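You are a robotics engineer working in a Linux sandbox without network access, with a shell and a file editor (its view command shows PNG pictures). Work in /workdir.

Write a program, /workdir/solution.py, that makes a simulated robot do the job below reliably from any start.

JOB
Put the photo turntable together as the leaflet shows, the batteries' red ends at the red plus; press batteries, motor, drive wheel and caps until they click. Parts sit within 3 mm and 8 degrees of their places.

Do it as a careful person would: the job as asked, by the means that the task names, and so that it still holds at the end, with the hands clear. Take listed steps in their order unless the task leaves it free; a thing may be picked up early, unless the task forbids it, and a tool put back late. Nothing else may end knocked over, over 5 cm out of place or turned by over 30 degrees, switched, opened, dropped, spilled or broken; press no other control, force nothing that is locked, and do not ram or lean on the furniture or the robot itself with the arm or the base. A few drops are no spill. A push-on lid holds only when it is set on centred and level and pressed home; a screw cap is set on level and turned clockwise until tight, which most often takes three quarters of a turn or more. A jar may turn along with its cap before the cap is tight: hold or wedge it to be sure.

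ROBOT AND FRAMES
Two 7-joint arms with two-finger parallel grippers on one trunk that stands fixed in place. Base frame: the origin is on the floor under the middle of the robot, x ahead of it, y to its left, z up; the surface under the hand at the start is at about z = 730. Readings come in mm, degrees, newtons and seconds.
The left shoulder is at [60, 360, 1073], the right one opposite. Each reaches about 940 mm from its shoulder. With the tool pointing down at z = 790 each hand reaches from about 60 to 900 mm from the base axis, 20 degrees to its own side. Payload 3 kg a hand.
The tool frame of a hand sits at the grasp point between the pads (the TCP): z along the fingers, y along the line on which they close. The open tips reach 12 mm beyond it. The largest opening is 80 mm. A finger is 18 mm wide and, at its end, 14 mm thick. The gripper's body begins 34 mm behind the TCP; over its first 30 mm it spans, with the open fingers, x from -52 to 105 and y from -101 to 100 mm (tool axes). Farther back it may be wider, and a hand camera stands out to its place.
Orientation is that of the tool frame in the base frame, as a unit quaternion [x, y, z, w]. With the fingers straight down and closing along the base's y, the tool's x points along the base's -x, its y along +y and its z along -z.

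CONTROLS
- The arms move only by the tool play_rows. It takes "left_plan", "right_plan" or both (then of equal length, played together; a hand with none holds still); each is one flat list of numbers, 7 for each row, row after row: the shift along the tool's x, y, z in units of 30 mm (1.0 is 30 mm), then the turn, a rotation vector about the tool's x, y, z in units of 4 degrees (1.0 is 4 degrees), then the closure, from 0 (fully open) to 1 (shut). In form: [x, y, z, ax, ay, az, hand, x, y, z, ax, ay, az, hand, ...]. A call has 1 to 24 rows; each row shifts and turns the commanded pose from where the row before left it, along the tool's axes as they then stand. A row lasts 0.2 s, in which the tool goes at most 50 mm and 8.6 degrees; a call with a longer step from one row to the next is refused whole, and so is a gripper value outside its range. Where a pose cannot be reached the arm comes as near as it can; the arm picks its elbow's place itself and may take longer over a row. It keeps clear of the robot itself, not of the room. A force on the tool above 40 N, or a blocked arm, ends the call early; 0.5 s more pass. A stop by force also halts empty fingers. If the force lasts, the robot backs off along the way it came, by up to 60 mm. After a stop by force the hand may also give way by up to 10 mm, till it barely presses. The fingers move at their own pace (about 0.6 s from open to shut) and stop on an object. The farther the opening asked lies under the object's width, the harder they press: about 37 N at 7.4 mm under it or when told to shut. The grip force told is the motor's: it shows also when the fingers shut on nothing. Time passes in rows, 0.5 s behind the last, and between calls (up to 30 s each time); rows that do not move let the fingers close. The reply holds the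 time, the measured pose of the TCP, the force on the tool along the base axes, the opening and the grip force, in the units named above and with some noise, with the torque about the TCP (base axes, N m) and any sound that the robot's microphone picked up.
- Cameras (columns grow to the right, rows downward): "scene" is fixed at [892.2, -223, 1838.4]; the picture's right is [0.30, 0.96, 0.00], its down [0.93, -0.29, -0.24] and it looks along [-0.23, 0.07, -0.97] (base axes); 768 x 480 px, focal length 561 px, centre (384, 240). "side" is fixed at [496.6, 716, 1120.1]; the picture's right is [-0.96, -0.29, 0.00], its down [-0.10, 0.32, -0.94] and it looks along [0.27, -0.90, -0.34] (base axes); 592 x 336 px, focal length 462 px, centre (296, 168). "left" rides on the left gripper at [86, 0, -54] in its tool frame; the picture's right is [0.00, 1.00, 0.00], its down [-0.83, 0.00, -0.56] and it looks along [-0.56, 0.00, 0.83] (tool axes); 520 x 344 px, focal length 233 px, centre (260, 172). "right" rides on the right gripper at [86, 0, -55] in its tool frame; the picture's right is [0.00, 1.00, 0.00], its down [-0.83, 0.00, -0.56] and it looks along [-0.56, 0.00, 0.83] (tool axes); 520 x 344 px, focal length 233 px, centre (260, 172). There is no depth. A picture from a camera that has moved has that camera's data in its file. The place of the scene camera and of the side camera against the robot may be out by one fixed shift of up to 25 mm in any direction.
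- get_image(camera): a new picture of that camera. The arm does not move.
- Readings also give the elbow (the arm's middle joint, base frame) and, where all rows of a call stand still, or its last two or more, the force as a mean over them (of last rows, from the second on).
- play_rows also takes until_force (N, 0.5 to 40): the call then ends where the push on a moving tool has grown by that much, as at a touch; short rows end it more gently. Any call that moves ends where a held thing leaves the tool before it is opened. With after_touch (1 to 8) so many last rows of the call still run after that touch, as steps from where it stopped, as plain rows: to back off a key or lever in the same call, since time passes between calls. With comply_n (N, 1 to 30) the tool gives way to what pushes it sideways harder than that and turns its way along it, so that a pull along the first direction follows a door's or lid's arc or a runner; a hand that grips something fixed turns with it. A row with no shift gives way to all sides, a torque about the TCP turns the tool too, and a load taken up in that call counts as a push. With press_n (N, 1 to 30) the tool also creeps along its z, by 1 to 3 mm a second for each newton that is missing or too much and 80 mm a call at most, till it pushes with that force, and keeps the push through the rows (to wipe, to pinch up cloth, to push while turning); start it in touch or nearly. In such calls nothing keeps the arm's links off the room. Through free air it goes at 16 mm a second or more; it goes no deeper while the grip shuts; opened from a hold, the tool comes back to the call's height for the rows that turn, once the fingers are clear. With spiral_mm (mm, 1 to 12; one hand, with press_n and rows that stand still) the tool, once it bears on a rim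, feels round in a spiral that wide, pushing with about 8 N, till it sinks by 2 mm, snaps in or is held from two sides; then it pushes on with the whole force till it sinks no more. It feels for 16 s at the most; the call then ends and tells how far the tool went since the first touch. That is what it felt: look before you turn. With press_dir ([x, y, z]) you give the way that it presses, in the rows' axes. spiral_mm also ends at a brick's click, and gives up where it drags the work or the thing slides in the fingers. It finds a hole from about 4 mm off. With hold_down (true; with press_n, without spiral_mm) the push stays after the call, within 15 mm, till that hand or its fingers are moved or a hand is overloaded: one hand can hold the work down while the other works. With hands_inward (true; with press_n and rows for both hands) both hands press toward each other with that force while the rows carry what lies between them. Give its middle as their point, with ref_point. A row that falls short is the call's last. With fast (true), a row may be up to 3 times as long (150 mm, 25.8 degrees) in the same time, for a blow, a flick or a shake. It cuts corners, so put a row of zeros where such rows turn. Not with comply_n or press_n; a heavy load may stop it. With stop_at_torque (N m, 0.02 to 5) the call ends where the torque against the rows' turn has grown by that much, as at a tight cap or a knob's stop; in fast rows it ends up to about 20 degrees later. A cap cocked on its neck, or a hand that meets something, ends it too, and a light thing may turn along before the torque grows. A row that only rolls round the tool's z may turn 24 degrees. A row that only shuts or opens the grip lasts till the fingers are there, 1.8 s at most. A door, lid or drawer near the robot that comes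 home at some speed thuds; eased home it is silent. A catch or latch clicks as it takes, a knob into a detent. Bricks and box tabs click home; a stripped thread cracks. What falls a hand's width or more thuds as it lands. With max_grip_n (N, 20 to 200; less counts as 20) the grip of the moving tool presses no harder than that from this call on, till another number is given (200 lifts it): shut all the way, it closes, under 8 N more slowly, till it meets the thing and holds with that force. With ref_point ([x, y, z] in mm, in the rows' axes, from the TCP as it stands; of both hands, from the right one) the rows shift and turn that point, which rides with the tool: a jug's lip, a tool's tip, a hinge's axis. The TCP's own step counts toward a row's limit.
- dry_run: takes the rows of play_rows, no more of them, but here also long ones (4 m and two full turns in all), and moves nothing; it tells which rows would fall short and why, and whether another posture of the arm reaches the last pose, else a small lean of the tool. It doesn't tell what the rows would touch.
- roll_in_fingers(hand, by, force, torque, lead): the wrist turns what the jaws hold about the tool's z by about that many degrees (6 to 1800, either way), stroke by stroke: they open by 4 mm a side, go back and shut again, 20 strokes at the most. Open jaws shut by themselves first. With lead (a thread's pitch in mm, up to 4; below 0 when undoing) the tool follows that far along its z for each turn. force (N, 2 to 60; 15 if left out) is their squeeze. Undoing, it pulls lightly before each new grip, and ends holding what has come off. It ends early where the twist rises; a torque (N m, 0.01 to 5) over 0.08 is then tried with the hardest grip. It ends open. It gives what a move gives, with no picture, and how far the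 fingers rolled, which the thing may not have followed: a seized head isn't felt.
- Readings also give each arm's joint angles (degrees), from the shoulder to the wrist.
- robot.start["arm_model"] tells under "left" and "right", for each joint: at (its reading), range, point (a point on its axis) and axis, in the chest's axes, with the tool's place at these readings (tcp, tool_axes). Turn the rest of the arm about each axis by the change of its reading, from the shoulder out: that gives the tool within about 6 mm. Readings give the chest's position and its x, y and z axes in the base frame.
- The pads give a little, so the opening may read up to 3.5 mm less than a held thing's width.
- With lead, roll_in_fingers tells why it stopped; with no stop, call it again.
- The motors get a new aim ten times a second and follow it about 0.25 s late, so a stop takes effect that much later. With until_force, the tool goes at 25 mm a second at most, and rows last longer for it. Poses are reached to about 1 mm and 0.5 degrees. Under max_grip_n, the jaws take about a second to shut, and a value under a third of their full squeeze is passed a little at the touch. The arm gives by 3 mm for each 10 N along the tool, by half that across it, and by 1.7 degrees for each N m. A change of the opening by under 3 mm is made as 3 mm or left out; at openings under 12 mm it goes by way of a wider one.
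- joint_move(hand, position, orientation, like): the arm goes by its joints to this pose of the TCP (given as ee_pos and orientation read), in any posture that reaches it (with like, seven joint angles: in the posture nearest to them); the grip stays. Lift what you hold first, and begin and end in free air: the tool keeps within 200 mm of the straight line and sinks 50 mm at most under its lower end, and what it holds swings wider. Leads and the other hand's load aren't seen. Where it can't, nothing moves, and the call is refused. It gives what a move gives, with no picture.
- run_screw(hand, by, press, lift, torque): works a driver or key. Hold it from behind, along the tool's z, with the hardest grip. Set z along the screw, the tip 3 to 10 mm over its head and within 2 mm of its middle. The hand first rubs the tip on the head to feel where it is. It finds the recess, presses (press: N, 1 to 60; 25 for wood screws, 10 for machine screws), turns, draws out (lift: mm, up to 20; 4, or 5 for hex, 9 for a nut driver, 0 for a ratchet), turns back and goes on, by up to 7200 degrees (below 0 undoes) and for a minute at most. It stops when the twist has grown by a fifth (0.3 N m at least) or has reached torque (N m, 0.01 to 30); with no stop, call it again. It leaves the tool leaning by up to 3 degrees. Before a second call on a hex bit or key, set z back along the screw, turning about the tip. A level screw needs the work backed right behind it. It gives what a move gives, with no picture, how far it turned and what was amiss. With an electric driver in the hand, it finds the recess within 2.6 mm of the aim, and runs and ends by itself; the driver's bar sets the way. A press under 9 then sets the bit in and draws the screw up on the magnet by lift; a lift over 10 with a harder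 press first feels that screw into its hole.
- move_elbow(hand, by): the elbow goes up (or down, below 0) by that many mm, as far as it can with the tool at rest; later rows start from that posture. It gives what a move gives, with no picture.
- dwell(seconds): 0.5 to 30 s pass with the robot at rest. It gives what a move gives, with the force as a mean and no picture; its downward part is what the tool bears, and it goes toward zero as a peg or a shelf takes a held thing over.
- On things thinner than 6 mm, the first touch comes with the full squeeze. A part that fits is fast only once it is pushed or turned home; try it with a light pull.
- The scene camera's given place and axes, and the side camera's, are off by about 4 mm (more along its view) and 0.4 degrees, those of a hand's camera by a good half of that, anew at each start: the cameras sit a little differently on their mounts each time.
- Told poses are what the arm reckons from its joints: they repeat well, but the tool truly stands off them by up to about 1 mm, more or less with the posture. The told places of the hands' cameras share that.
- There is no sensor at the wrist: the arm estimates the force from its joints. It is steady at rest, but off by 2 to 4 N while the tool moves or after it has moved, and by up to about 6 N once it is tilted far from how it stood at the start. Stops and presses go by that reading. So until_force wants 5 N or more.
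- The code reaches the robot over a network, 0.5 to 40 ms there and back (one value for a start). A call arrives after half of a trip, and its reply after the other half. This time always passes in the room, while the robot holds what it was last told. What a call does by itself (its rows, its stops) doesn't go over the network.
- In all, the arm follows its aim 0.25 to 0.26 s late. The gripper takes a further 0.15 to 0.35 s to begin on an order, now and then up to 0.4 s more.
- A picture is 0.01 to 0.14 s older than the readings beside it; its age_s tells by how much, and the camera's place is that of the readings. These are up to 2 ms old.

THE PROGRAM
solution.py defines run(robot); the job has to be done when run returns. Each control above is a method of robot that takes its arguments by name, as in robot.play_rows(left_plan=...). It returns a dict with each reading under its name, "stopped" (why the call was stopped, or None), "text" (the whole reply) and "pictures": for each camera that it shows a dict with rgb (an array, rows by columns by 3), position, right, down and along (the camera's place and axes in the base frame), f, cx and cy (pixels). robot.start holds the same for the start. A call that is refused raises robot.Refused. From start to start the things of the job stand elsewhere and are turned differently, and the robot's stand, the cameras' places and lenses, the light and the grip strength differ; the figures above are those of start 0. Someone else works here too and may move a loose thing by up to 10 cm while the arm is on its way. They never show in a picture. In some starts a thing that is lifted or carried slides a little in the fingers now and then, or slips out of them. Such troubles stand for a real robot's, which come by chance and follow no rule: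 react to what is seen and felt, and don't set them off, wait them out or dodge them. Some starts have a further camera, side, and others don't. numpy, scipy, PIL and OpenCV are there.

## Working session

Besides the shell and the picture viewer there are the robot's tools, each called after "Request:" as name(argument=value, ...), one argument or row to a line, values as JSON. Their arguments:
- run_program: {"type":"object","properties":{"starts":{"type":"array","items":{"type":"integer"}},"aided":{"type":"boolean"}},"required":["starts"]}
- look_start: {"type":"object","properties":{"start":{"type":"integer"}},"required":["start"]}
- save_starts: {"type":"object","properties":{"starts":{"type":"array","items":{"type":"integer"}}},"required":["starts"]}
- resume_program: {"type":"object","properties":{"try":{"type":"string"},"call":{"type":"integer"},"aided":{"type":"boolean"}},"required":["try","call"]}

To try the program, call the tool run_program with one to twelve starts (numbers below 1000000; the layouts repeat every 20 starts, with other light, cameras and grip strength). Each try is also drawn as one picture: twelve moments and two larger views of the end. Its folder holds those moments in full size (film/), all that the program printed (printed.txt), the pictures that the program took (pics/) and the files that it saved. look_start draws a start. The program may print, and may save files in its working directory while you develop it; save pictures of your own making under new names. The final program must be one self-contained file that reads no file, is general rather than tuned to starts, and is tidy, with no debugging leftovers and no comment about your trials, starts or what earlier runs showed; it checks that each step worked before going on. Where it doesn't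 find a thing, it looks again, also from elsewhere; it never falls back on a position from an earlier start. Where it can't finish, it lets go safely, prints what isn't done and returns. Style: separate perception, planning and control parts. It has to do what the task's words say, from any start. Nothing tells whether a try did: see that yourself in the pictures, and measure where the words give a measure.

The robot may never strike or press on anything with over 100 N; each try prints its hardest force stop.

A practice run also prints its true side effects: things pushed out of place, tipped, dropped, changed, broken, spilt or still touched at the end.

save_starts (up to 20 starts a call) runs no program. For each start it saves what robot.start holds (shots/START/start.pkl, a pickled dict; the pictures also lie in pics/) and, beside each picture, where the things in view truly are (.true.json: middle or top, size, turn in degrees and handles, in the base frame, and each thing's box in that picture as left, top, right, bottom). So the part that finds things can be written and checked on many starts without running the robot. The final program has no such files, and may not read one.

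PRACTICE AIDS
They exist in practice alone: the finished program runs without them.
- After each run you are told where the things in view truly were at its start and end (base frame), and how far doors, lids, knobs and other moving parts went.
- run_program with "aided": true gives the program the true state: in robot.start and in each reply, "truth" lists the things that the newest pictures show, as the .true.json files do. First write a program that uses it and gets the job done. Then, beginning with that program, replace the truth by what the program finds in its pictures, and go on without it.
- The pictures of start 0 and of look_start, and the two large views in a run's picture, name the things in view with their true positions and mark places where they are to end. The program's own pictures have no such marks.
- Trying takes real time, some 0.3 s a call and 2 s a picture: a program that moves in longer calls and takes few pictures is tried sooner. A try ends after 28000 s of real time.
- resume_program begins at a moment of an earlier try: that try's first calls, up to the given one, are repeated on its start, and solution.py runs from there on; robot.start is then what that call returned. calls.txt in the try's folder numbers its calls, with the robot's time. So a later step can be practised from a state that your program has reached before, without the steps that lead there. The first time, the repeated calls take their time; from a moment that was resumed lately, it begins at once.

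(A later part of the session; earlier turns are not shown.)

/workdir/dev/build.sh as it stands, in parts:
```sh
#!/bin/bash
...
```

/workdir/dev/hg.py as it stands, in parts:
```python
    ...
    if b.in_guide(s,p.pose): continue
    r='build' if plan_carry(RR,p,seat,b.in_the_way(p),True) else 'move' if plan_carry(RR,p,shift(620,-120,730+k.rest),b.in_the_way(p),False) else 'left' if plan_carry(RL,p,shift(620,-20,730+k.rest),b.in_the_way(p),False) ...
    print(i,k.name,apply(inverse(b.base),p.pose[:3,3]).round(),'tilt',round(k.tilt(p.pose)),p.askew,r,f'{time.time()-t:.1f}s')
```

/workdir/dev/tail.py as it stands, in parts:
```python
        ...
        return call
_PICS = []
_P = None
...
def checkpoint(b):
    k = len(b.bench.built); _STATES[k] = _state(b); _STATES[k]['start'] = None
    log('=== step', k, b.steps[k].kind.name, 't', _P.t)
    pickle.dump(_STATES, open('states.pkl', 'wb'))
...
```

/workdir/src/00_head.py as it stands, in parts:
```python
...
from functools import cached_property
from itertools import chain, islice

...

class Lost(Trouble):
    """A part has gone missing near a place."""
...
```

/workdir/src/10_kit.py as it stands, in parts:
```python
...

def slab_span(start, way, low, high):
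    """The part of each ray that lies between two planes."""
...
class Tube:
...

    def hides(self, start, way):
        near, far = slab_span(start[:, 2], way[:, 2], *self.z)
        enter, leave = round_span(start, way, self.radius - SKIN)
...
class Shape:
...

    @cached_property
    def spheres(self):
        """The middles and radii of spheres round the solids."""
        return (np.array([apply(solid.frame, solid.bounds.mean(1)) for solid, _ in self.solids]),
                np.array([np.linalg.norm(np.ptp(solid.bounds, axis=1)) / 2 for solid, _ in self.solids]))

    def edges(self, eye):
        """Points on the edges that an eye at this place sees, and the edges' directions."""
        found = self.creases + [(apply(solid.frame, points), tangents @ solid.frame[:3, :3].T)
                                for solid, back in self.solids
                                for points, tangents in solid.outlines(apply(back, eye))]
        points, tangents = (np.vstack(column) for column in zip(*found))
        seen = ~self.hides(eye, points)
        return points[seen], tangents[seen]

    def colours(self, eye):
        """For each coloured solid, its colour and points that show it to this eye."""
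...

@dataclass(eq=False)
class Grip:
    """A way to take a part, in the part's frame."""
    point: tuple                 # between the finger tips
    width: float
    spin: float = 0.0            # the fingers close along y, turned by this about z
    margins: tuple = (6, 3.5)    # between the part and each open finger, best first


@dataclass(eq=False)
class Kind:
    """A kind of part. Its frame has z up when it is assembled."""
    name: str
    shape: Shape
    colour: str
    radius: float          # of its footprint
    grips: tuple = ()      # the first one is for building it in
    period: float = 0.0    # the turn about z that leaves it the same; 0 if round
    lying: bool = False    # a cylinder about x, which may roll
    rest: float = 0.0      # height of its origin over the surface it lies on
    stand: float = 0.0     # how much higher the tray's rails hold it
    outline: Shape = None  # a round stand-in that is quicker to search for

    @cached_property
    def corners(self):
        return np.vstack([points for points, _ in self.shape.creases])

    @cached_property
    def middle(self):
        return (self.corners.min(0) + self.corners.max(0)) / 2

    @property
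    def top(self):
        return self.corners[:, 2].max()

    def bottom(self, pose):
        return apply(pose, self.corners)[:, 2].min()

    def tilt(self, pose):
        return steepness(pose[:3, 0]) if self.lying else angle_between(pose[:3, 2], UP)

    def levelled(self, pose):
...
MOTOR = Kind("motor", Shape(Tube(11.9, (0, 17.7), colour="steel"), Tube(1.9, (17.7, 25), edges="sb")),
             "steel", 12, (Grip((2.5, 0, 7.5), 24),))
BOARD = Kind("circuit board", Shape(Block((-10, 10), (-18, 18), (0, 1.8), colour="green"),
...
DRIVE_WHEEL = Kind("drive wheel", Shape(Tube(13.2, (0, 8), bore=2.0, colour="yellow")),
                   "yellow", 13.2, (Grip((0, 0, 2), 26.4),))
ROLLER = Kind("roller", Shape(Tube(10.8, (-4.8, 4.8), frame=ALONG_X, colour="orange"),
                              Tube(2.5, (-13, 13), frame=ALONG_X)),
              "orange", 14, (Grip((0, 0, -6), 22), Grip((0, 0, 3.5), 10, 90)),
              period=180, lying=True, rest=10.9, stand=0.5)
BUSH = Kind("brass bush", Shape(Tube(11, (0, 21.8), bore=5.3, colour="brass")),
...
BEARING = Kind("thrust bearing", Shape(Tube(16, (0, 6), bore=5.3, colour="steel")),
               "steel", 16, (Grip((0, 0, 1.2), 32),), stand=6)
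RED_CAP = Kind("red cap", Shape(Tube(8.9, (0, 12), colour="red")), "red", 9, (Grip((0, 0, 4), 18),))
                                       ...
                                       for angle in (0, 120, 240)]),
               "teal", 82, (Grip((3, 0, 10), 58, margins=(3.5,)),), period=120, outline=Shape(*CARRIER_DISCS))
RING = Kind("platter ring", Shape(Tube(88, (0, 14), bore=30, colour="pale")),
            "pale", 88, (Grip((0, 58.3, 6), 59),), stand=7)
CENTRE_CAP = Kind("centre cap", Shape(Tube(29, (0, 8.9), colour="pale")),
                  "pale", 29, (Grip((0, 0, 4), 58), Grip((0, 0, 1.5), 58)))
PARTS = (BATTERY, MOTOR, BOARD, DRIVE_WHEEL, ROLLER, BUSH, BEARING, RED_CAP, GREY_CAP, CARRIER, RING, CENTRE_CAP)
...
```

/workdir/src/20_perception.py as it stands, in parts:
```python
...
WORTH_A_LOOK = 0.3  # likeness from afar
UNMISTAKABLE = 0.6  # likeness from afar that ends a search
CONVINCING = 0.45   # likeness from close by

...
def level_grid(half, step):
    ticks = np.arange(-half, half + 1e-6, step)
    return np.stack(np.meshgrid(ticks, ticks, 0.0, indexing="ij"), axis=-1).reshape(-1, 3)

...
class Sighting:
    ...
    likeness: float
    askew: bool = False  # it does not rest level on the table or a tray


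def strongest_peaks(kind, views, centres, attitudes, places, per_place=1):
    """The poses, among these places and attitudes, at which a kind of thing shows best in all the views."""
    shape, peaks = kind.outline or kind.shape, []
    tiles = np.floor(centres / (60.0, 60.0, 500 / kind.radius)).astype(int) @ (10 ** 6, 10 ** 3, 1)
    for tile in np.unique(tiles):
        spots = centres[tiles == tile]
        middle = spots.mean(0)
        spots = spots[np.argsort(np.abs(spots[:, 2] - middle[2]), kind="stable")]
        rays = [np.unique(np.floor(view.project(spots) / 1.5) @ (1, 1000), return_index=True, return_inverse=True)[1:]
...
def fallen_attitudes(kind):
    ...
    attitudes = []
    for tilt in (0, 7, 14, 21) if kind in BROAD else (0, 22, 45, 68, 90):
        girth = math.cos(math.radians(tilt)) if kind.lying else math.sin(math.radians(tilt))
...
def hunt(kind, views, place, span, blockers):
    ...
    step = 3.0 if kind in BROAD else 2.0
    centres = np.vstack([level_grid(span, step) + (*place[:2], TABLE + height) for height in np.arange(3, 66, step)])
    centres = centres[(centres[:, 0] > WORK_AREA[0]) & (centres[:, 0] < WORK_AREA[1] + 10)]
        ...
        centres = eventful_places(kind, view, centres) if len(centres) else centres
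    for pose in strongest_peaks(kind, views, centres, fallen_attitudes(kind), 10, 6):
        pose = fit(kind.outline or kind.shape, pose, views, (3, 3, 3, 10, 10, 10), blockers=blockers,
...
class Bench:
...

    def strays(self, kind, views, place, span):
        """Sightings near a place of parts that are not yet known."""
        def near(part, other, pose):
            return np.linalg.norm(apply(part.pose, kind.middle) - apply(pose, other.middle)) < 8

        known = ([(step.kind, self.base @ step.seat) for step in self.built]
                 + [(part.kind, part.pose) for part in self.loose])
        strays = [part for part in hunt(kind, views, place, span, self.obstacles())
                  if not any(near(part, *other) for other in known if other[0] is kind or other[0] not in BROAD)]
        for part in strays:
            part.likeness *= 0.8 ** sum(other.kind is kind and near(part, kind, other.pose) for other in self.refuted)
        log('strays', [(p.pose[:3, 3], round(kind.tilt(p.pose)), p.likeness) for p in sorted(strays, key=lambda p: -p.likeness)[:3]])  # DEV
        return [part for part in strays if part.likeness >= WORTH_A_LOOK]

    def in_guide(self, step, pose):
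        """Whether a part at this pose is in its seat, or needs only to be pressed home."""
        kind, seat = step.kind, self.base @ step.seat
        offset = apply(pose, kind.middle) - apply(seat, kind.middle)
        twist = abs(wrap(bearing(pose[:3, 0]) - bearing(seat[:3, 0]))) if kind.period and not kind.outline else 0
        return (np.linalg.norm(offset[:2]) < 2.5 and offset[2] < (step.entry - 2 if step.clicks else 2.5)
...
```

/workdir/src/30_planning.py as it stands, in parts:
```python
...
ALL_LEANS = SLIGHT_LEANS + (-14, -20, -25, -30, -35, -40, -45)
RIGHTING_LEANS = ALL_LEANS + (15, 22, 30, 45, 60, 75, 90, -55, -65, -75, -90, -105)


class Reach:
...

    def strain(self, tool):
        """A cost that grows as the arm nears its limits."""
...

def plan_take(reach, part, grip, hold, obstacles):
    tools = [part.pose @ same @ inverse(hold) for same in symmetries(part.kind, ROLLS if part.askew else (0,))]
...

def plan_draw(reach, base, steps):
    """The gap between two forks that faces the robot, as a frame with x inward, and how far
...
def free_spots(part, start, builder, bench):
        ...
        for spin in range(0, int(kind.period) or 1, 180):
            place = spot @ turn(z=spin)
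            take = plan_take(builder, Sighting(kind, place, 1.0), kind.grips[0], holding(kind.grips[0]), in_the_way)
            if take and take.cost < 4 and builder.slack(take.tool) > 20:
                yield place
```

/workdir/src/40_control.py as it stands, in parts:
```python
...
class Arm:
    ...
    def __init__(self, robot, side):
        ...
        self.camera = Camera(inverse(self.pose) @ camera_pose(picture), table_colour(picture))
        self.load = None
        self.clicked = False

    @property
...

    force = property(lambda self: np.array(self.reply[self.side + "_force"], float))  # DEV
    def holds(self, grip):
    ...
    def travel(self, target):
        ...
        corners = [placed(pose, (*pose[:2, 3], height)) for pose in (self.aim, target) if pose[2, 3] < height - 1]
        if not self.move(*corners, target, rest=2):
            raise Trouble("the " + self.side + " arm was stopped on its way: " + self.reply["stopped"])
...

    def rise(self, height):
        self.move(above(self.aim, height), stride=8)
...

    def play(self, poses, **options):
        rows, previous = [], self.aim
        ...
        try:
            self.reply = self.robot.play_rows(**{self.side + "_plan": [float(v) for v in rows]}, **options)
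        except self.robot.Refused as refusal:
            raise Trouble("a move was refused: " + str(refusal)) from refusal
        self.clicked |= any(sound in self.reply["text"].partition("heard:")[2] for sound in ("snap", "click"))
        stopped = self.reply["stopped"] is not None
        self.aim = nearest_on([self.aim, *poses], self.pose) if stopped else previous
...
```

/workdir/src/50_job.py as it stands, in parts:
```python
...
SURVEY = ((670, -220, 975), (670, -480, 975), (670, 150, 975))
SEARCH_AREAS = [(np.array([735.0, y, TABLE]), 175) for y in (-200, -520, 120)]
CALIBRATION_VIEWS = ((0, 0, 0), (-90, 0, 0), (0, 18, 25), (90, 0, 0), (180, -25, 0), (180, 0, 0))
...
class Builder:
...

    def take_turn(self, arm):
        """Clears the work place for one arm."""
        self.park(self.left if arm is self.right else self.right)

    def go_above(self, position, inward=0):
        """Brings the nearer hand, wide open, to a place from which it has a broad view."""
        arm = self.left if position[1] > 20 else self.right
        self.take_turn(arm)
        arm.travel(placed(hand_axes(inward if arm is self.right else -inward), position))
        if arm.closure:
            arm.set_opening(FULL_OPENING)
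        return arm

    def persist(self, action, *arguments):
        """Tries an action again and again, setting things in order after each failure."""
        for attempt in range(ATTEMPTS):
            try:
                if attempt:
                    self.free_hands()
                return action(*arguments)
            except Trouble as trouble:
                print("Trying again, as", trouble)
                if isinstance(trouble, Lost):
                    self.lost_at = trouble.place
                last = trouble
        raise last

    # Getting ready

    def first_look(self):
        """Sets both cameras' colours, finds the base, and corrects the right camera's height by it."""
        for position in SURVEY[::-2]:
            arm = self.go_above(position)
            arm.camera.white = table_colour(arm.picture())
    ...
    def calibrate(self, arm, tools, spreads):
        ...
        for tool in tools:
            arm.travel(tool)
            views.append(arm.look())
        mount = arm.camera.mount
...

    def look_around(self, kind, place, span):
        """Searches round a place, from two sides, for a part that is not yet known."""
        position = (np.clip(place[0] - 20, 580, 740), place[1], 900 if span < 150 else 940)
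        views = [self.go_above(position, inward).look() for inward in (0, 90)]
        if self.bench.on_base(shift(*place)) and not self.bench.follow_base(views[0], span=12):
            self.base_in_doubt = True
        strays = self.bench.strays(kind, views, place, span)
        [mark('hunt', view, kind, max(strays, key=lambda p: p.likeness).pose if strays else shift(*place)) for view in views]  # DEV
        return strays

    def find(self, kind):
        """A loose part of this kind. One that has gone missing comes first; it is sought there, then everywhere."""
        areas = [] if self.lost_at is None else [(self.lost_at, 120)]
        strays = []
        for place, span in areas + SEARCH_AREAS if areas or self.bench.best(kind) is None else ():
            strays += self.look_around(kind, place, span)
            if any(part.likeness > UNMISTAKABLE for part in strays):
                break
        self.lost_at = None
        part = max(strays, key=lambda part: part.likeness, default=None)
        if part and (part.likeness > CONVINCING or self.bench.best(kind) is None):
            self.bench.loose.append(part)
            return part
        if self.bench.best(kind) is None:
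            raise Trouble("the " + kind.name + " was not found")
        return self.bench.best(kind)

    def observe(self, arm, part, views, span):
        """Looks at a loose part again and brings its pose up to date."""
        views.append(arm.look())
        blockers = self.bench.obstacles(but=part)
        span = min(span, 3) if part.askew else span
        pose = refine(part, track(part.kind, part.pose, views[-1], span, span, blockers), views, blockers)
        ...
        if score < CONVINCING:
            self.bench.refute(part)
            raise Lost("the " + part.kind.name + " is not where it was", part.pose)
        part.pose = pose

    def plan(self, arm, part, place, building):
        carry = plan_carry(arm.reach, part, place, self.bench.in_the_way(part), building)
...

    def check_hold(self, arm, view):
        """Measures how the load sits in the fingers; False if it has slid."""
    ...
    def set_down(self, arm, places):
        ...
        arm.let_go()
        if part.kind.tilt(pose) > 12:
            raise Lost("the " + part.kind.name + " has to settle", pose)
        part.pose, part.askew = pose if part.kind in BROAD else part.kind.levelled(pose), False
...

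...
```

View /workdir/pics/m.png

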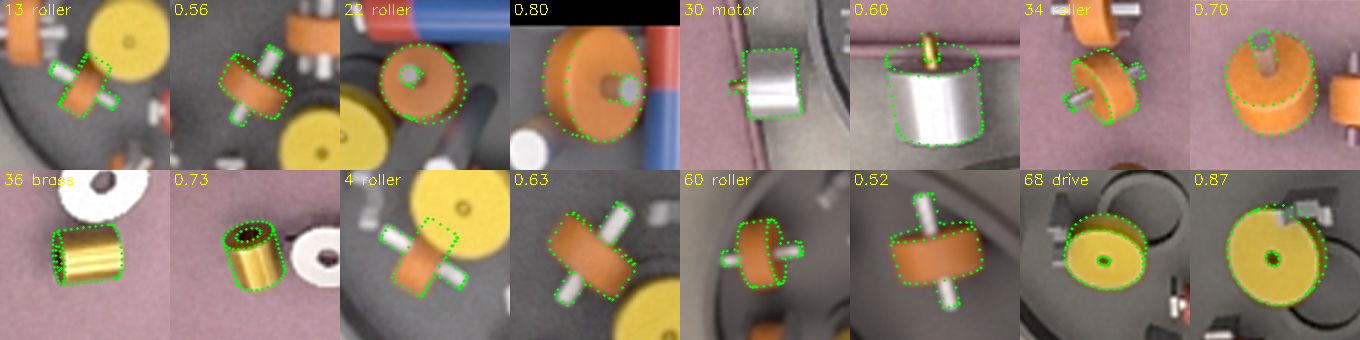

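```bash
cd /workdir && grep -A22 "=== step 17" runs/023_start205/log.txt | cut -c1-200; cat > /tmp/g.py <<'E'
exec(open('/workdir/dev/hunts.py').read().split("if __name__")[0])
M=[m for m in load('runs/023_start205/marks.pkl') if m['step']==17 and m['tag']=='observe'][:4]
from holds import truth_of
ims=[]
for a,b in (M[:2],M[2:]):
    t=truth_of(a,a['pose']); print(t); ims+=show(dict(a=a,b=b,true=t),b['pose'],300)
mont(ims,4)
E
python3 /tmp/g.py
```

```text
1588 === step 17 centre cap t 3224.80
1591 spot right [755.52 -26.01 735.00] [0.00 0.00 0.00]
1594 observe centre cap [835.01 -14.61 734.90] [0.00 -0.00 -0.00] 0.85
1594 take (-165.00 [5.18 -19.32 0.00]) 70 8.20 14.58
1597    free z -0.35
1597 observe centre cap [835.20 -14.69 734.99] [0.00 0.00 -165.00] 0.88
1598    home_in [0.25 -0.21 0.35] [-0.09 0.00 0.04]
1599    home_in [0.35 -0.41 -0.35] [-0.09 0.00 0.04]
1600    at grasp [0.05 -0.41 -0.35]
1601 closed 56.40 26.10
1604    held [-0.04 -0.01 0.01] 0.96 | slid -0.01 0.58 0.96
1606    ! touch
1606 set down [756.05 -26.05 734.88] 0.39 [1.80 -2.20 2.50]
1611 observe centre cap [755.50 -25.72 734.80] [-0.00 0.00 120.19] 0.93
1611 take (-59.81 [-0.00 -0.00 0.00]) 70 6.94 8.09
1614    free z -0.37
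1614 observe centre cap [755.34 -25.63 734.99] [0.00 -0.00 -59.81] 0.89
1615    home_in [0.26 -0.17 0.01] [-0.04 0.16 -0.10]
1616    home_in [0.06 0.33 0.01] [-0.04 0.16 -0.10]
1617    at grasp [0.26 0.23 0.21]
1618 closed 56.00 25.70
1623 INJECT centre cap 0.21 [751.50 -133.70 830.00]
1623 PRINT Trying again, as the centre cap was dropped
NoneTraceback (most recent call last):
  File "/tmp/g.py", line 6, in <module>
    t=truth_of(a,a['pose']); print(t); ims+=show(dict(a=a,b=b,true=t),b['pose'],300)
                                            ~~~~^^^^^^^^^^^^^^^^^^^^^^^^^^^^^^^^^^^^
  File "<string>", line 29, in show
TypeError: 'NoneType' object is not subscriptable
```

View /workdir/pics/m.png

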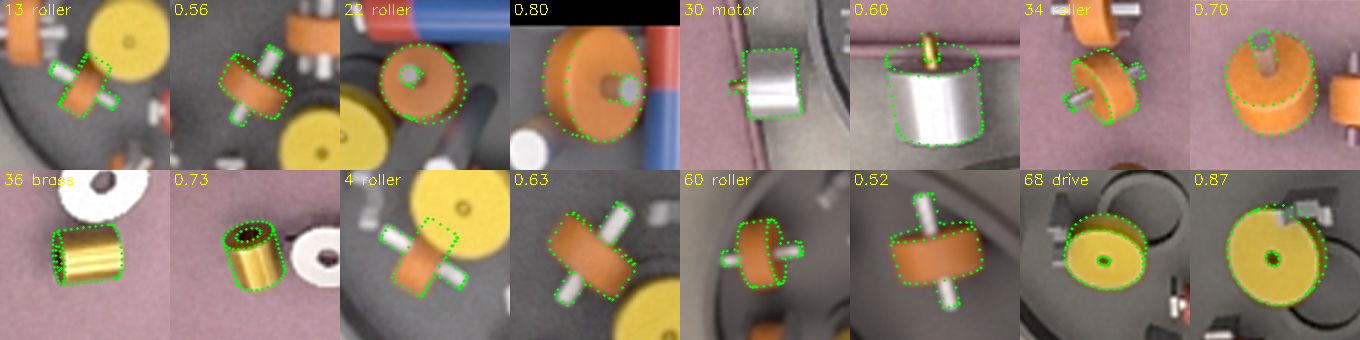

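```bash
cd /workdir && grep -A40 "=== step 17" runs/023_start205/log.txt | tail -18| cut -c1-200; cat > /tmp/g.py <<'E'
exec(open('/workdir/dev/hunts.py').read().split("if __name__")[0])
M=[m for m in load('runs/023_start205/marks.pkl') if m['n']>1623 and m['tag']=='observe'][:4]
ims=[]
for a,b in (M[:2],M[2:]):
    ims+=show(dict(a=a,b=b,true=dict(centre=b['pose'][:3,3])),b['pose'],300)
mont(ims,4)
E
python3 /tmp/g.py
```

```text
1628 base [748.63 -198.48 730.12] -0.19 0.59
1628 strays (([761.06 -48.08 738.36] 5 0.90) ([761.06 -48.08 738.36] 5 0.89) ([756.97 -49.66 740.47] 16 0.50))
1630 observe centre cap [761.26 -47.63 738.55] [-6.78 -0.36 -5.52] 0.91
1630 take (24.47 [-6.78 -0.03 0.00]) 70 4.39 7.29
1633 observe centre cap [761.17 -47.97 738.16] [-6.42 0.93 23.65] 0.91
1634    home_in [0.44 0.08 0.24] [-0.02 -0.13 0.03]
1635    home_in [-0.06 0.08 0.54] [-0.13 -0.15 0.14]
1636    at grasp [0.14 0.08 0.24]
1637 closed 52.80 26.00
1638 PRINT Trying again, as the fingers did not close on the centre cap
1641 observe centre cap [761.53 -48.20 738.39] [-5.71 0.75 23.50] 0.92
1641 take (23.52 [-5.70 -0.43 0.00]) 70 2.81 7.22
1644 observe centre cap [761.41 -48.14 738.52] [-6.00 1.18 23.49] 0.91
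1645    home_in [-0.59 -0.15 0.07] [0.34 0.03 -0.17]
1646    home_in [0.41 -0.05 0.57] [-0.25 0.02 -0.28]
1647    at grasp [0.41 0.05 0.37]
1648 closed 52.80 25.90
1649 PRINT Trying again, as the fingers did not close on the centre cap
```

View /workdir/pics/m.png

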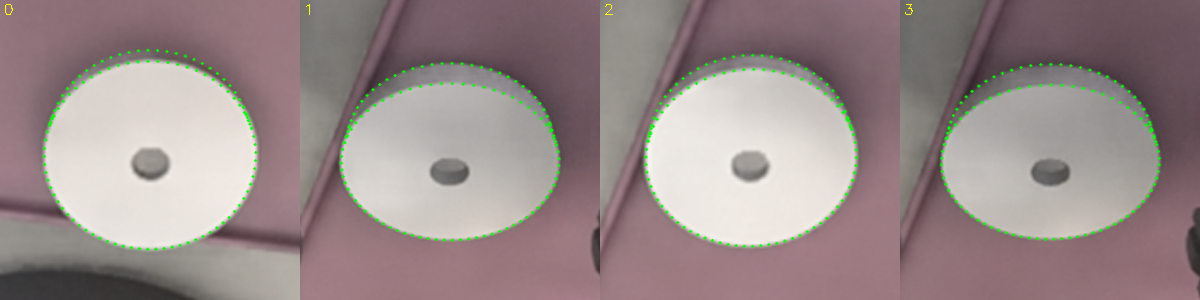

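```bash
cd /workdir && ls runs/023_start203 | head -20; sed -n 1010,1016p runs/023_start203/calls.txt | cut -c1-300; grep -n "joint" runs/023_start203/log.txt | head -8 | cut -c1-260; python3 -c "
import pickle
s=pickle.load(open('shots/0/start.pkl','rb')); print(s['arm_model']['right']['range'], s['arm_model']['right']['at'], s['arm_model']['left']['at']); print([k for k in s])"
```

```text
calls.txt
film
film.png
log.txt
marks.pkl
pics
printed.txt
solution.py
states.pkl
truths.pkl
1010 1917.4 s play_rows
1011 1918.9 s play_rows
1012 1919.0 s get_image
1013 1923.1 s play_rows
1014 1923.1 s get_image
1015 1924.7 s play_rows
1016 1925.7 s play_rows
575:1013    > right hand out of reach, approached as far as the arm can: row 17 (row 17: joint 1 at its end (1 is at the shoulder); short by 18.0 mm and 1.0 degrees)
578:1016    > right hand out of reach, approached as far as the arm can: row 2 (row 2: joint 1 at its end (1 is at the shoulder); short by 16.0 mm and 1.0 degrees)
581:1018    > right hand out of reach, approached as far as the arm can: row 1 (row 1: joint 1 at its end (1 is at the shoulder); short by 4.0 mm and 0.0 degrees)
583:1019    > right hand out of reach, approached as far as the arm can: row 1 (row 1: joint 1 at its end (1 is at the shoulder); short by 4.0 mm and 0.0 degrees)
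588:1024    > right hand out of reach, approached as far as the arm can: row 1 (row 1: joint 1 at its end (1 is at the shoulder); short by 15.0 mm and 0.0 degrees)
591:1027    > right hand out of reach, approached as far as the arm can: row 1 (row 1: joint 1 at its end (1 is at the shoulder); short by 15.0 mm and 0.0 degrees)
594:1029    > right hand out of reach, approached as far as the arm can: row 1 (row 1: joint 1 at its end (1 is at the shoulder); short by 4.0 mm and 0.0 degrees)
596:1030    > right hand out of reach, approached as far as the arm can: row 1 (row 1: joint 1 at its end (1 is at the shoulder); short by 4.0 mm and 0.0 degrees)
[[-164.0, 164.0], [-99.0, 99.0], [-164.0, 164.0], [6.0, 174.0], [-164.0, 164.0], [-33.0, 179.0], [-209.0, 119.0]] [-2.17, -11.42, -0.11, 133.72, -0.05, 57.72, -2.25] [16.3, 11.52, 3.45, 109.68, -0.8, 58.8, 20.1]
['stopped', 'text', 'time', 'left_ee_pos', 'left_orientation', 'left_force', 'left_ft_torque', 'left_gripper_width', 'left_grip_force', 'left_joint angles', 'left_elbow', 'right_ee_pos', 'right_orientation', 'right_force', 'right_ft_torque', 'right_gripper_width', 'right_grip_force', 'right_joint angles', 'right_elbow', 'chest position', 'chest axes', 'pictures', 'arm_model']
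```

View /workdir/start0/pics/000_scene.png

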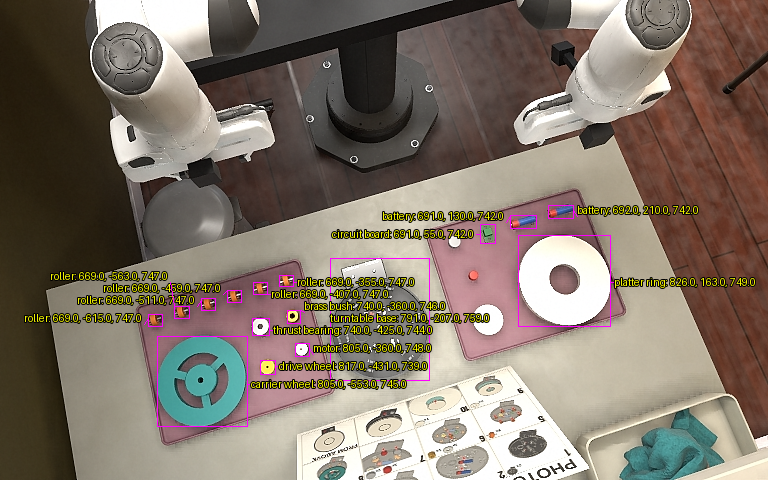

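```bash
cd /workdir && cp -r src dev/src_v3 && cat > /tmp/e.py <<'E'
exec(open('/workdir/dev/ed.py').read())
# ---- kit
sub(H,"from itertools import chain, islice","from itertools import chain, islice, product")
sub(H,'''class Lost(Trouble):''','''class NotFound(Trouble):
    """A part is nowhere to be seen."""


class Lost(Trouble):''')
sub(K,'''def slab_span(''','''def ticks(low, high):
    return np.linspace(low, high, 1 + math.ceil((high - low) / EDGE_SPACING))


def slab_span(''')
sub(K,'''    def hides(self, start, way):
        near, far = slab_span(start[:, 2]''','''    def hull(self):
        return np.array([[self.radius * math.cos(angle), self.radius * math.sin(angle), height]
                         for angle in np.radians(range(0, 360, 10)) for height in ticks(*self.z)])

    def hides(self, start, way):
        near, far = slab_span(start[:, 2]''')
sub(K,'''    def hides(self, start, way):
        near, far = slab_span(start, way, self.bounds''','''    def hull(self):
        return np.array(list(product(*(ticks(*span) for span in self.bounds))))

    def hides(self, start, way):
        near, far = slab_span(start, way, self.bounds''')
between(K,'''    @cached_property
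    def corners''','''    def tilt(''','''    @cached_property
    def hull(self):
        return np.vstack([apply(solid.frame, solid.hull()) for solid, _ in self.shape.solids])

    @cached_property
    def middle(self):
        return (self.hull.min(0) + self.hull.max(0)) / 2

    @property
    def top(self):
        return self.hull[:, 2].max()

    def bottom(self, pose):
        return (self.hull @ pose[2, :3]).min() + pose[2, 3]

''')
sub(K,'''    outline: Shape = None  # a round stand-in that is quicker to search for
''','''    outline: Shape = None  # a round stand-in that is quicker to search for
    tilts: tuple = (0, 22, 45, 68, 90)  # at which it may lie after a fall
''')
sub(K,'''(Grip((2.5, 0, 7.5), 24),))''','''(Grip((2.5, 0, 7.5), 24),), tilts=(0, 22, 45, 68, 90, 112, 145))''')
sub(K,'''(Grip((0, 0, 2), 26.4),))''','''(Grip((0, 0, 2), 26.4),), tilts=(0, 22, 45, 68))''')
sub(K,'''              "orange", 14, (Grip((0, 0, -6), 22), Grip((0, 0, 3.5), 10, 90)),
              period=180,''','''              "orange", 14, (Grip((0, 0, -6), 22),), period=180,''')
sub(K,'''(Grip((0, 0, 1.2), 32),), stand=6)''','''(Grip((0, 0, 1.2), 32),), stand=6, tilts=(0, 16, 32, 48))''')
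sub(K,'''period=120, outline=Shape(*CARRIER_DISCS))''','''period=120, outline=Shape(*CARRIER_DISCS),
               tilts=(0, 7, 14, 21))''')
sub(K,'''59),), stand=7)''','''59),), stand=7, tilts=(0, 7, 14, 21))''')
sub(K,'''Grip((0, 0, 1.5), 58)))''','''Grip((0, 0, 1.5), 58)), tilts=(0, 14, 28, 42))''')
# ---- perception
sub(P,"for tilt in (0, 7, 14, 21) if kind in BROAD else (0, 22, 45, 68, 90):","for tilt in kind.tilts:")
sub(P,"np.arange(3, 66, step)","np.arange(3, 70, step)")
sub(P,'''    ticks = np.arange(-half, half + 1e-6, step)
    return np.stack(np.meshgrid(ticks, ticks, 0.0''','''    steps = np.arange(-half, half + 1e-6, step)
    return np.stack(np.meshgrid(steps, steps, 0.0''')
sub(P,'''fallen_attitudes(kind), 10, 6):''','''fallen_attitudes(kind), *((10, 6) if span > 30 else (3, 16))):''')
between(P,'''    def strays(''','''    def in_guide''','''    def strays(self, kind, views, place, span):
        """Sightings near a place of parts that are not yet known, the most convincing first."""
        def near(part, other, pose):
            return np.linalg.norm(part.middle - apply(pose, other.middle)) < 8

        known = ([(step.kind, self.base @ step.seat) for step in self.built]
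                 + [(part.kind, part.pose) for part in self.loose])
        known = [other for other in known if other[0] is kind or other[0] not in BROAD]
        sightings, strays = list(hunt(kind, views, place, span, self.obstacles())), []
        for part in sightings:
            part.likeness *= 0.9 ** sum(other.kind is kind and near(part, kind, other.pose) for other in self.refuted)
        for part in sorted(sightings, key=lambda part: -part.likeness):
            if part.likeness >= WORTH_A_LOOK and not any(near(part, *other) for other in known):
                strays.append(part)
                known.append((kind, part.pose))
        log('strays', span, [(p.pose[:3, 3], round(kind.tilt(p.pose)), p.likeness) for p in strays[:3]])  # DEV
        return strays

''')
sub(P,'''    askew: bool = False  # it does not rest level on the table or a tray
''','''    askew: bool = False  # it does not rest level on the table or a tray

    @property
    def middle(self):
        return apply(self.pose, self.kind.middle)

    @property
    def unmistakable(self):
        """Grey parts are easily confused with the base and with shadows."""
        return self.likeness > (0.72 if self.kind.colour in ("pale", "steel") else 0.55)
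''')
sub(P,'''UNMISTAKABLE = 0.6  # likeness from afar that ends a search
''','')
# ---- planning
sub(L,'''RIGHTING_LEANS = ALL_LEANS + (15, 22, 30, 45, 60, 75, 90, -55, -65, -75, -90, -105)
''','')
sub(L,'''    def strain(self, tool):''','''    def within(self, tool):
        """The pose, drawn toward the shoulder as far as is needed to reach it with ease."""
        for _ in range(30):
            if self.slack(tool) < 15:
                tool = shift(*-10 * turn(z=self.outward(tool))[:3, 0]) @ tool
        return tool

    def strain(self, tool):''')
between(L,'''def plan_take(''','''def plan_draw(''','''@dataclass
class Grasp:
    """A way to hold a part, and the tool poses at which it can be taken so."""
    grip: Grip
    hold: np.ndarray  # the part's pose in the tool frame
    tools: list
    cost: float


def set_grasps(part, grip, leans, cost=0.0):
    """The grasps with one of the grips that go with the part's kind."""
    kind = part.kind
    poses = [part.pose @ same for same in symmetries(kind, ROLLS if part.askew else (0,))]
    for lean, flip in product(leans, (0, 180) if kind.period or grip.point[:2] != (0, 0) else (0,)):
        hold = holding(grip, lean, flip)
        yield Grasp(grip, hold, [pose @ inverse(hold) for pose in poses], cost + 0.3 * abs(lean))


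def building_grasps(part):
    """For building a part in, the hand stays nearly upright and uses the first grip."""
    return set_grasps(part, part.kind.grips[0], SLIGHT_LEANS)


def moving_grasps(part):
    for grip in part.kind.grips:
        yield from set_grasps(part, grip, ALL_LEANS, 0.02 * grip.spin + 0.1 * grip.point[2])


def pinches(part):
    """Grasps from any side, for a small part that lies awkwardly; those cost more from which it may twist out."""
    first = bearing(part.pose[:3, 0 if part.kind.period else 2])
    points = apply(part.pose, part.kind.hull) - part.middle
    wobbles = np.array([turn(x=x, z=z)[:3, 1] for x, z in ((0, 10), (0, -10), (10, 0), (-10, 0))]).T
    for heading, lean in product(range(0, 360, 15), (0, 15, -15, -30)) if part.kind not in BROAD else ():
        axes = hand_axes(first + heading, lean)
        local = points @ axes[:3, :3]
        for aside, depth in product((0, -5, 5), (6, 3, 0, -3)):
            between = local[np.abs(local[:, 0] - aside) < 9]
            pinched, deeper = between[between[:, 2] < depth - 1], between[between[:, 2] < depth + 2]
            if len(pinched) and np.ptp(pinched[:, 2]) > 2 and np.ptp(pinched[:, 1]) < FULL_OPENING - 10:
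                width = np.ptp(pinched[:, 1])
                tips = shift(*part.middle) @ axes @ shift(aside, pinched[:, 1].min() + width / 2, depth)
                unsteady = np.ptp(deeper[:, 1]) - min(width, np.ptp(pinched @ wobbles, axis=0).min())
                tool = tips @ shift(z=-TIP)
                grip = Grip(tuple(apply(inverse(part.pose), tips[:3, 3])), width, margins=(4, 2))
                yield Grasp(grip, inverse(tool) @ part.pose, [tool],
                            3 * min(unsteady, 4) + 0.3 * abs(aside) + 0.6 * (6 - depth))


def plan_take(reach, part, grasp, obstacles):
    floor, grip = part.kind.bottom(part.pose), grasp.grip
    if floor > TRAY_FLOOR + 2:
        floor = TRAY_FLOOR + 0.5
    approach = best_approach(reach, grasp.tools, [grip.width + 2 * margin for margin in grip.margins], obstacles, floor)
    if approach and approach.room > -0.5 and room(approach.tool, grip.width + 1, obstacles) > -1:
        return approach
    return None


def plan_seating(reach, part, seat, grip, hold, obstacles):
    tools = [seat @ same @ inverse(hold) for same in symmetries(part.kind, ROLLS)]
    return best_approach(reach, tools, [grip.width + 2 * PLAY], obstacles)


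def plan_leave(reach, part, place, grip, hold, obstacles):
    """Leaves a part as upright as the hand can lean; it rights itself from a small tilt."""
    kind, up = part.kind, hold[:3, 2]
    lean, roll = -np.degrees([math.atan2(up[0], -up[2]), math.asin(np.clip(up[1], -1, 1))])
    middle, floor = shift(*apply(hold, kind.middle)), kind.bottom(place)
    for share in (1.0, 0.7, 0.0) if part.askew else (1.0,):
        axes = hand_axes(0, np.clip(lean, *np.multiply(LEAN_RANGE, share))) @ turn(x=share * np.clip(roll, -15, 15))
        upright = middle @ swing(up, axes[2, :3]) @ inverse(middle) @ hold
        tools = [place @ same @ inverse(upright) for same in symmetries(kind)]
        tools = [above(tool, floor - kind.bottom(tool @ hold)) for tool in tools]
        approach = best_approach(reach, tools, [grip.width + 2 * PLAY], obstacles, floor - 1.5)
        if approach and approach.room > 0:
            approach.cost += 0.3 * kind.tilt(approach.tool @ hold)
            return approach
    return None


@dataclass
class Carry:
    """How an arm takes a part so that it can leave it at a given place."""
    grasp: Grasp
    take: Approach
    cost: float


def plan_carry(reach, part, place, obstacles, grasps):
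    """The best carry with one of the grasps that this function offers, or None."""
    best, plan_end = None, plan_seating if grasps is building_grasps else plan_leave
    for grasp in sorted(grasps(part), key=lambda grasp: grasp.cost):
        least = best.cost if best else np.inf
        take = plan_take(reach, part, grasp, obstacles) if grasp.cost < least else None
        if take and grasp.cost + take.cost < least:
            end = plan_end(reach, part, place, grasp.grip, grasp.hold, obstacles)
            if end and grasp.cost + take.cost + end.cost < least:
                best = Carry(grasp, take, grasp.cost + take.cost + end.cost)
    return best


''')
sub(L,'''            place = spot @ turn(z=spin)
            take = plan_take(builder, Sighting(kind, place, 1.0), kind.grips[0], holding(kind.grips[0]), in_the_way)
            if take and take.cost < 4 and builder.slack(take.tool) > 20:
                yield place''','''            moved = Sighting(kind, spot @ turn(z=spin), 1.0)
            take = plan_take(builder, moved, next(building_grasps(moved)), in_the_way)
            if take and take.cost < 4 and builder.slack(take.tool) > 20:
                yield moved.pose''')
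# ---- control
sub(C,'''        self.load = None
        self.clicked = False
''','''        self.posture = self.joints
        self.load = None
        self.clicked = False
''')
sub(C,'''    force = property''','''    @property
    def joints(self):
        return [float(angle) for angle in self.reply[self.side + "_joint angles"]]

    @property
    def wound_up(self):
        """Whether the first and third joints have crept far round against each other."""
        return abs(self.joints[2] - self.posture[2]) > 70

    force = property''')
sub(C,"if not self.move(*corners, target, rest=2):","if not self.move(*corners, target, stride=20.0 if self.load else 35.0, rest=2):")
sub(C,'''    def rise(self''','''    def unwind(self):
        """Takes up the first posture again; there must be free air all round the hand."""
        self.call(self.robot.joint_move, hand=self.side, position=self.reply[self.side + "_ee_pos"],
                  orientation=self.reply[self.side + "_orientation"], like=self.posture)
        self.aim = self.pose

    def rise(self''')
sub(C,'''        try:
            self.reply = self.robot.play_rows(**{self.side + "_plan": [float(v) for v in rows]}, **options)
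        except self.robot.Refused as refusal:
            raise Trouble("a move was refused: " + str(refusal)) from refusal
''','''        self.call(self.robot.play_rows, **{self.side + "_plan": [float(v) for v in rows]}, **options)
''')
sub(C,'''    def play(self''','''    def call(self, control, **arguments):
        try:
            self.reply = control(**arguments)
        except self.robot.Refused as refusal:
            raise Trouble("a move was refused: " + str(refusal)) from refusal

    def play(self''')
# ---- job
sub(J,"SEARCH_AREAS = [(np.array([735.0, y, TABLE]), 175) for y in (-200, -520, 120)]","SEARCH_AREAS = [np.array([x, y, TABLE]) for x in (665, 815) for y in range(-650, 260, 225)]\nWIDE_SPAN, CLOSE_SPAN = 120, 14")
between(J,'''    def take_turn(''','''    # Getting ready''','''    def take_turn(self, arm):
        """Clears the work place for one arm, and sees that it can move freely."""
        self.park(self.left if arm is self.right else self.right)
        if arm.wound_up:
            log('unwind', arm.side, arm.joints)  # DEV
            self.park(arm)
            arm.unwind()

    def go_above(self, position, inward=0, short=0.0):
        """Brings the nearer hand, wide open and turned inward, to a place for a view, or a little short of it."""
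        arm = self.left if position[1] > 20 else self.right
        self.take_turn(arm)
        arm.travel(arm.reach.within(placed(hand_axes(inward if arm is self.right else -inward), position) @ shift(short)))
        if arm.closure:
            arm.set_opening(FULL_OPENING)
        return arm

    def persist(self, action, *arguments):
        """Tries an action again and again, setting things in order after each failure."""
        troubles = []
        while len(troubles) < ATTEMPTS and sum(isinstance(trouble, NotFound) for trouble in troubles) < 2:
            try:
                if troubles:
                    self.free_hands()
                return action(*arguments)
            except Trouble as trouble:
                print("Trying again, as", trouble)
                troubles.append(trouble)
                if isinstance(trouble, Lost):
                    self.lost_at = trouble.place
        raise troubles[-1]

''')
sub(J,'''            arm.travel(tool)
            views.append''','''            arm.travel(arm.reach.within(tool))
            views.append''')
between(J,'''    def look_around(''','''    def observe(''','''    def look_around(self, kind, place, span):
        """Searches round a place, from two sides, for a part that is not yet known."""
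        position = (min(place[0], WORK_AREA[1] - 70), place[1], TRAVEL + 0.6 * span)
        views = [self.go_above(position, inward, 0.33 * span).look() for inward in (0, 90)]
        if self.bench.on_base(shift(*place)) and not self.bench.follow_base(views[0], span=12):
            self.base_in_doubt = True
        strays = self.bench.strays(kind, views, place, span)
        [mark('hunt' if span > 30 else 'close', view, kind, strays[0].pose if strays else shift(*place)) for view in views]  # DEV
        return strays

    def search_from(self, kind, start):
        """The best sighting of a part that is not yet known, or None; each glimpse is checked from close by."""
        found = []
        for place in [start, *sorted(SEARCH_AREAS, key=lambda area: np.linalg.norm(area - start))]:
            for glimpse in self.look_around(kind, place, WIDE_SPAN)[:2]:
                found += self.look_around(kind, glimpse.middle, CLOSE_SPAN)[:1]
                if found and found[-1].unmistakable:
                    return found[-1]
        return max((part for part in found if part.likeness > CONVINCING), key=lambda part: part.likeness, default=None)

    def find(self, kind):
        """A loose part of this kind; one that has gone missing comes first."""
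        part = None
        if self.lost_at is not None or self.bench.best(kind) is None:
            part = self.search_from(kind, self.bench.base[:3, 3] if self.lost_at is None else self.lost_at)
            self.bench.loose += [part] if part else []
            self.lost_at = None
        if not part and self.bench.best(kind) is None:
            raise NotFound("the " + kind.name + " was not found")
        return part or self.bench.best(kind)

''')
between(J,'''    def plan(self''','''    def check_hold(''','''    def plan(self, arm, part, place, grasps):
        carry = plan_carry(arm.reach, part, place, self.bench.in_the_way(part), grasps)
        if carry is None:
            raise Trouble("the fingers cannot get at the " + part.kind.name)
        return carry

    def take(self, arm, part, place, grasps):
        """Picks a part up in such a way that it can be left at this place."""
        kind, bench, views = part.kind, self.bench, []
        self.take_turn(arm)
        arm.travel(overhead(self.plan(arm, part, place, grasps).take.tool))
        self.observe(arm, part, views, 10)
        carry = self.plan(arm, part, place, grasps)
        grip, hold, opening = carry.grasp.grip, carry.grasp.hold, carry.take.opening
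        part.pose = carry.take.tool @ hold
        log('take', grasps.__name__, heading_and_tilt(carry.take.tool), grip.width, opening, carry.take.room, carry.cost)  # DEV
        arm.set_opening(opening)
        arm.travel(above(carry.take.tool, 22))
        self.observe(arm, part, views, 0)
        tool = part.pose @ inverse(hold)
        arm.home_in(above(tool, 14), 2)
        if not arm.move(tool, stride=8, until_force=10) and arm.pose[2, 3] > tool[2, 3] + 1.5:
            bench.bumps.append((bump_shape(opening), arm.pose))
            bench.forget(part)
            raise Lost("the fingers met something beside the " + kind.name, part.pose)
        log('   at grasp', arm.pose[:3, 3] - tool[:3, 3])  # DEV
        hold = inverse(arm.pose) @ part.pose
        arm.set_opening(0)
        log('closed', arm.opening, arm.reply[arm.side + '_grip_force'])  # DEV
        bench.forget(part)
        if not arm.holds(grip):
            arm.set_opening(opening)
            bench.bumps.append((bump_shape(opening), arm.pose))
            raise Lost("the fingers did not close on the " + kind.name, part.pose)
        arm.load = Load(part, grip, shift(y=-apply(hold, grip.point)[1]) @ hold)
        self.right.clicked = False
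        bench.bumps = []
        arm.move(above(arm.aim, 15), stride=8, rest=0)

''')
sub(J,'''        if part.kind.tilt(pose) > 12:
            raise Lost("the " + part.kind.name + " has to settle", pose)
        part.pose, part.askew = pose if part.kind in BROAD else part.kind.levelled(pose), False
''','''        if part.askew or part.kind.tilt(pose) > 12:
            raise Lost("the " + part.kind.name + " may have settled anyhow", pose)
        part.pose = pose if part.kind in BROAD else part.kind.levelled(pose)
''')
between(J,'''        for arm in arms:
            for spot in spots:''','''        bench.refute(part)
        raise Lost("the fingers cannot''','''        for grasps, arm, spot in product((moving_grasps, pinches), arms, spots):
            part.askew |= grasps is pinches
            if plan_carry(arm.reach, part, spot, bench.in_the_way(part), grasps):
                log('spot', arm.side, spot[:3, 3], rotation_vector(spot))  # DEV
                self.take(arm, part, spot, grasps)
                self.set_down(arm, [spot, *spots])
                return
        log('no way', len(spots))  # DEV
        bench.bumps = []
''')
sub(J,"bench.in_the_way(part), building=True) is None","bench.in_the_way(part), building_grasps) is None")
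sub(J,"self.take(arm, part, seat, building=True)","self.take(arm, part, seat, building_grasps)")
sub(T,"log('=== step', k, b.steps[k].kind.name, 't', _P.t)","log('=== step', k, b.steps[k].kind.name, 't', _P.t, 'real', round(_time.time() - _T0), [round(j) for j in b.right.joints], [round(j) for j in b.left.joints])")
sub(T,"_PICS = []","_PICS = []; _T0 = _time.time()")
sub('/workdir/dev/hg.py',"""    r='build' if""","""    r=next((f'{n} {g.__name__} w{c_.grasp.grip.width:.1f} cost {c_.grasp.cost:.1f} {c_.cost:.1f} room {c_.take.room:.1f} res {k.tilt(plan_leave(RR,p,pl,c_.grasp.grip,c_.grasp.hold,b.in_the_way(p)).tool@c_.grasp.hold) if g is not building_grasps else 0:.0f}' for n,R_,pl,g in (('R',RR,seat,building_grasps),('R',RR,shift(620,-120,730+k.rest),moving_grasps),('L',RL,shift(620,-20,730+k.rest),moving_grasps),('R',RR,shift(620,-120,730+k.rest),pinches)) for c_ in [plan_carry(R_,p,pl,b.in_the_way(p),g)] if c_),'NONE')
    if 'build' in r: continue
    if 0: r='build' if""")
E
python3 /tmp/e.py && dev/build.sh dev && python3 dev/hg.py; grep -n "corners" src/*.py dev/*.py | head
```

```text
4 roller [ 20. -52.  24.] tilt 2 True R pinches w20.9 cost 13.1 32.0 room 0.2 res 12 6.2s
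13 roller [ 22. -53.  25.] tilt 4 True R pinches w21.4 cost 11.7 33.1 room -0.2 res 14 5.4s
17 battery [-79.  87.   7.] tilt 0 False R moving_grasps w49.5 cost 3.8 9.4 room 2.4 res 0 0.2s
22 roller [-13. -11.  30.] tilt 53 True R pinches w19.8 cost 14.5 39.9 room -0.0 res 32 4.0s
28 battery [-34. 234.  12.] tilt 0 False R moving_grasps w49.5 cost 1.4 4.8 room 6.6 res 0 0.1s
30 motor [  33. -102.   10.] tilt 77 True R pinches w23.4 cost 9.2 21.7 room 2.1 res 17 10.7s
34 roller [ -54. -158.   16.] tilt 42 True R pinches w23.6 cost 4.8 12.0 room 4.0 res 4 5.9s
36 brass bush [  26. -229.   14.] tilt 88 True R pinches w30.9 cost 2.8 24.2 room 3.6 res 53 30.2s
40 platter ring [ 37. 379.  11.] tilt 4 False R moving_grasps w59.0 cost 12.6 27.2 room 1.9 res 0 0.1s
42 battery [-63.  93.   7.] tilt 0 False R moving_grasps w49.5 cost 1.4 9.3 room 2.0 res 0 0.2s
46 brass bush [  46. -156.   15.] tilt 89 True R pinches w21.9 cost 0.0 23.4 room 2.6 res 58 32.9s
58 roller [ -96. -417.   15.] tilt 0 False R pinches w26.0 cost 4.1 7.3 room 4.5 res 0 2.2s
60 roller [-39. -69.  23.] tilt 2 True R pinches w22.0 cost 1.5 17.4 room -0.3 res 0 4.6s
67 drive wheel [  20. -112.    7.] tilt 29 True R moving_grasps w26.4 cost 10.7 17.2 room 2.7 res 0 0.5s
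68 drive wheel [ 11. -49.  18.] tilt 11 True R moving_grasps w26.4 cost 9.2 27.1 room 0.2 res 0 1.5s
70 roller [  -9. -168.   16.] tilt 43 True R pinches w21.6 cost 1.5 10.5 room 2.4 res 13 4.9s
73 roller [-30. -61.  22.] tilt 0 True R pinches w26.4 cost 2.2 18.6 room -0.1 res 0 5.2s
75 roller [  -5. -167.   15.] tilt 0 False R pinches w22.1 cost 0.0 4.7 room 8.1 res 0 1.6s
src/40_control.py:76:        corners = [placed(pose, (*pose[:2, 3], height)) for pose in (self.aim, target) if pose[2, 3] < height - 1]
src/40_control.py:77:        if not self.move(*corners, target, stride=20.0 if self.load else 35.0, rest=2):
```

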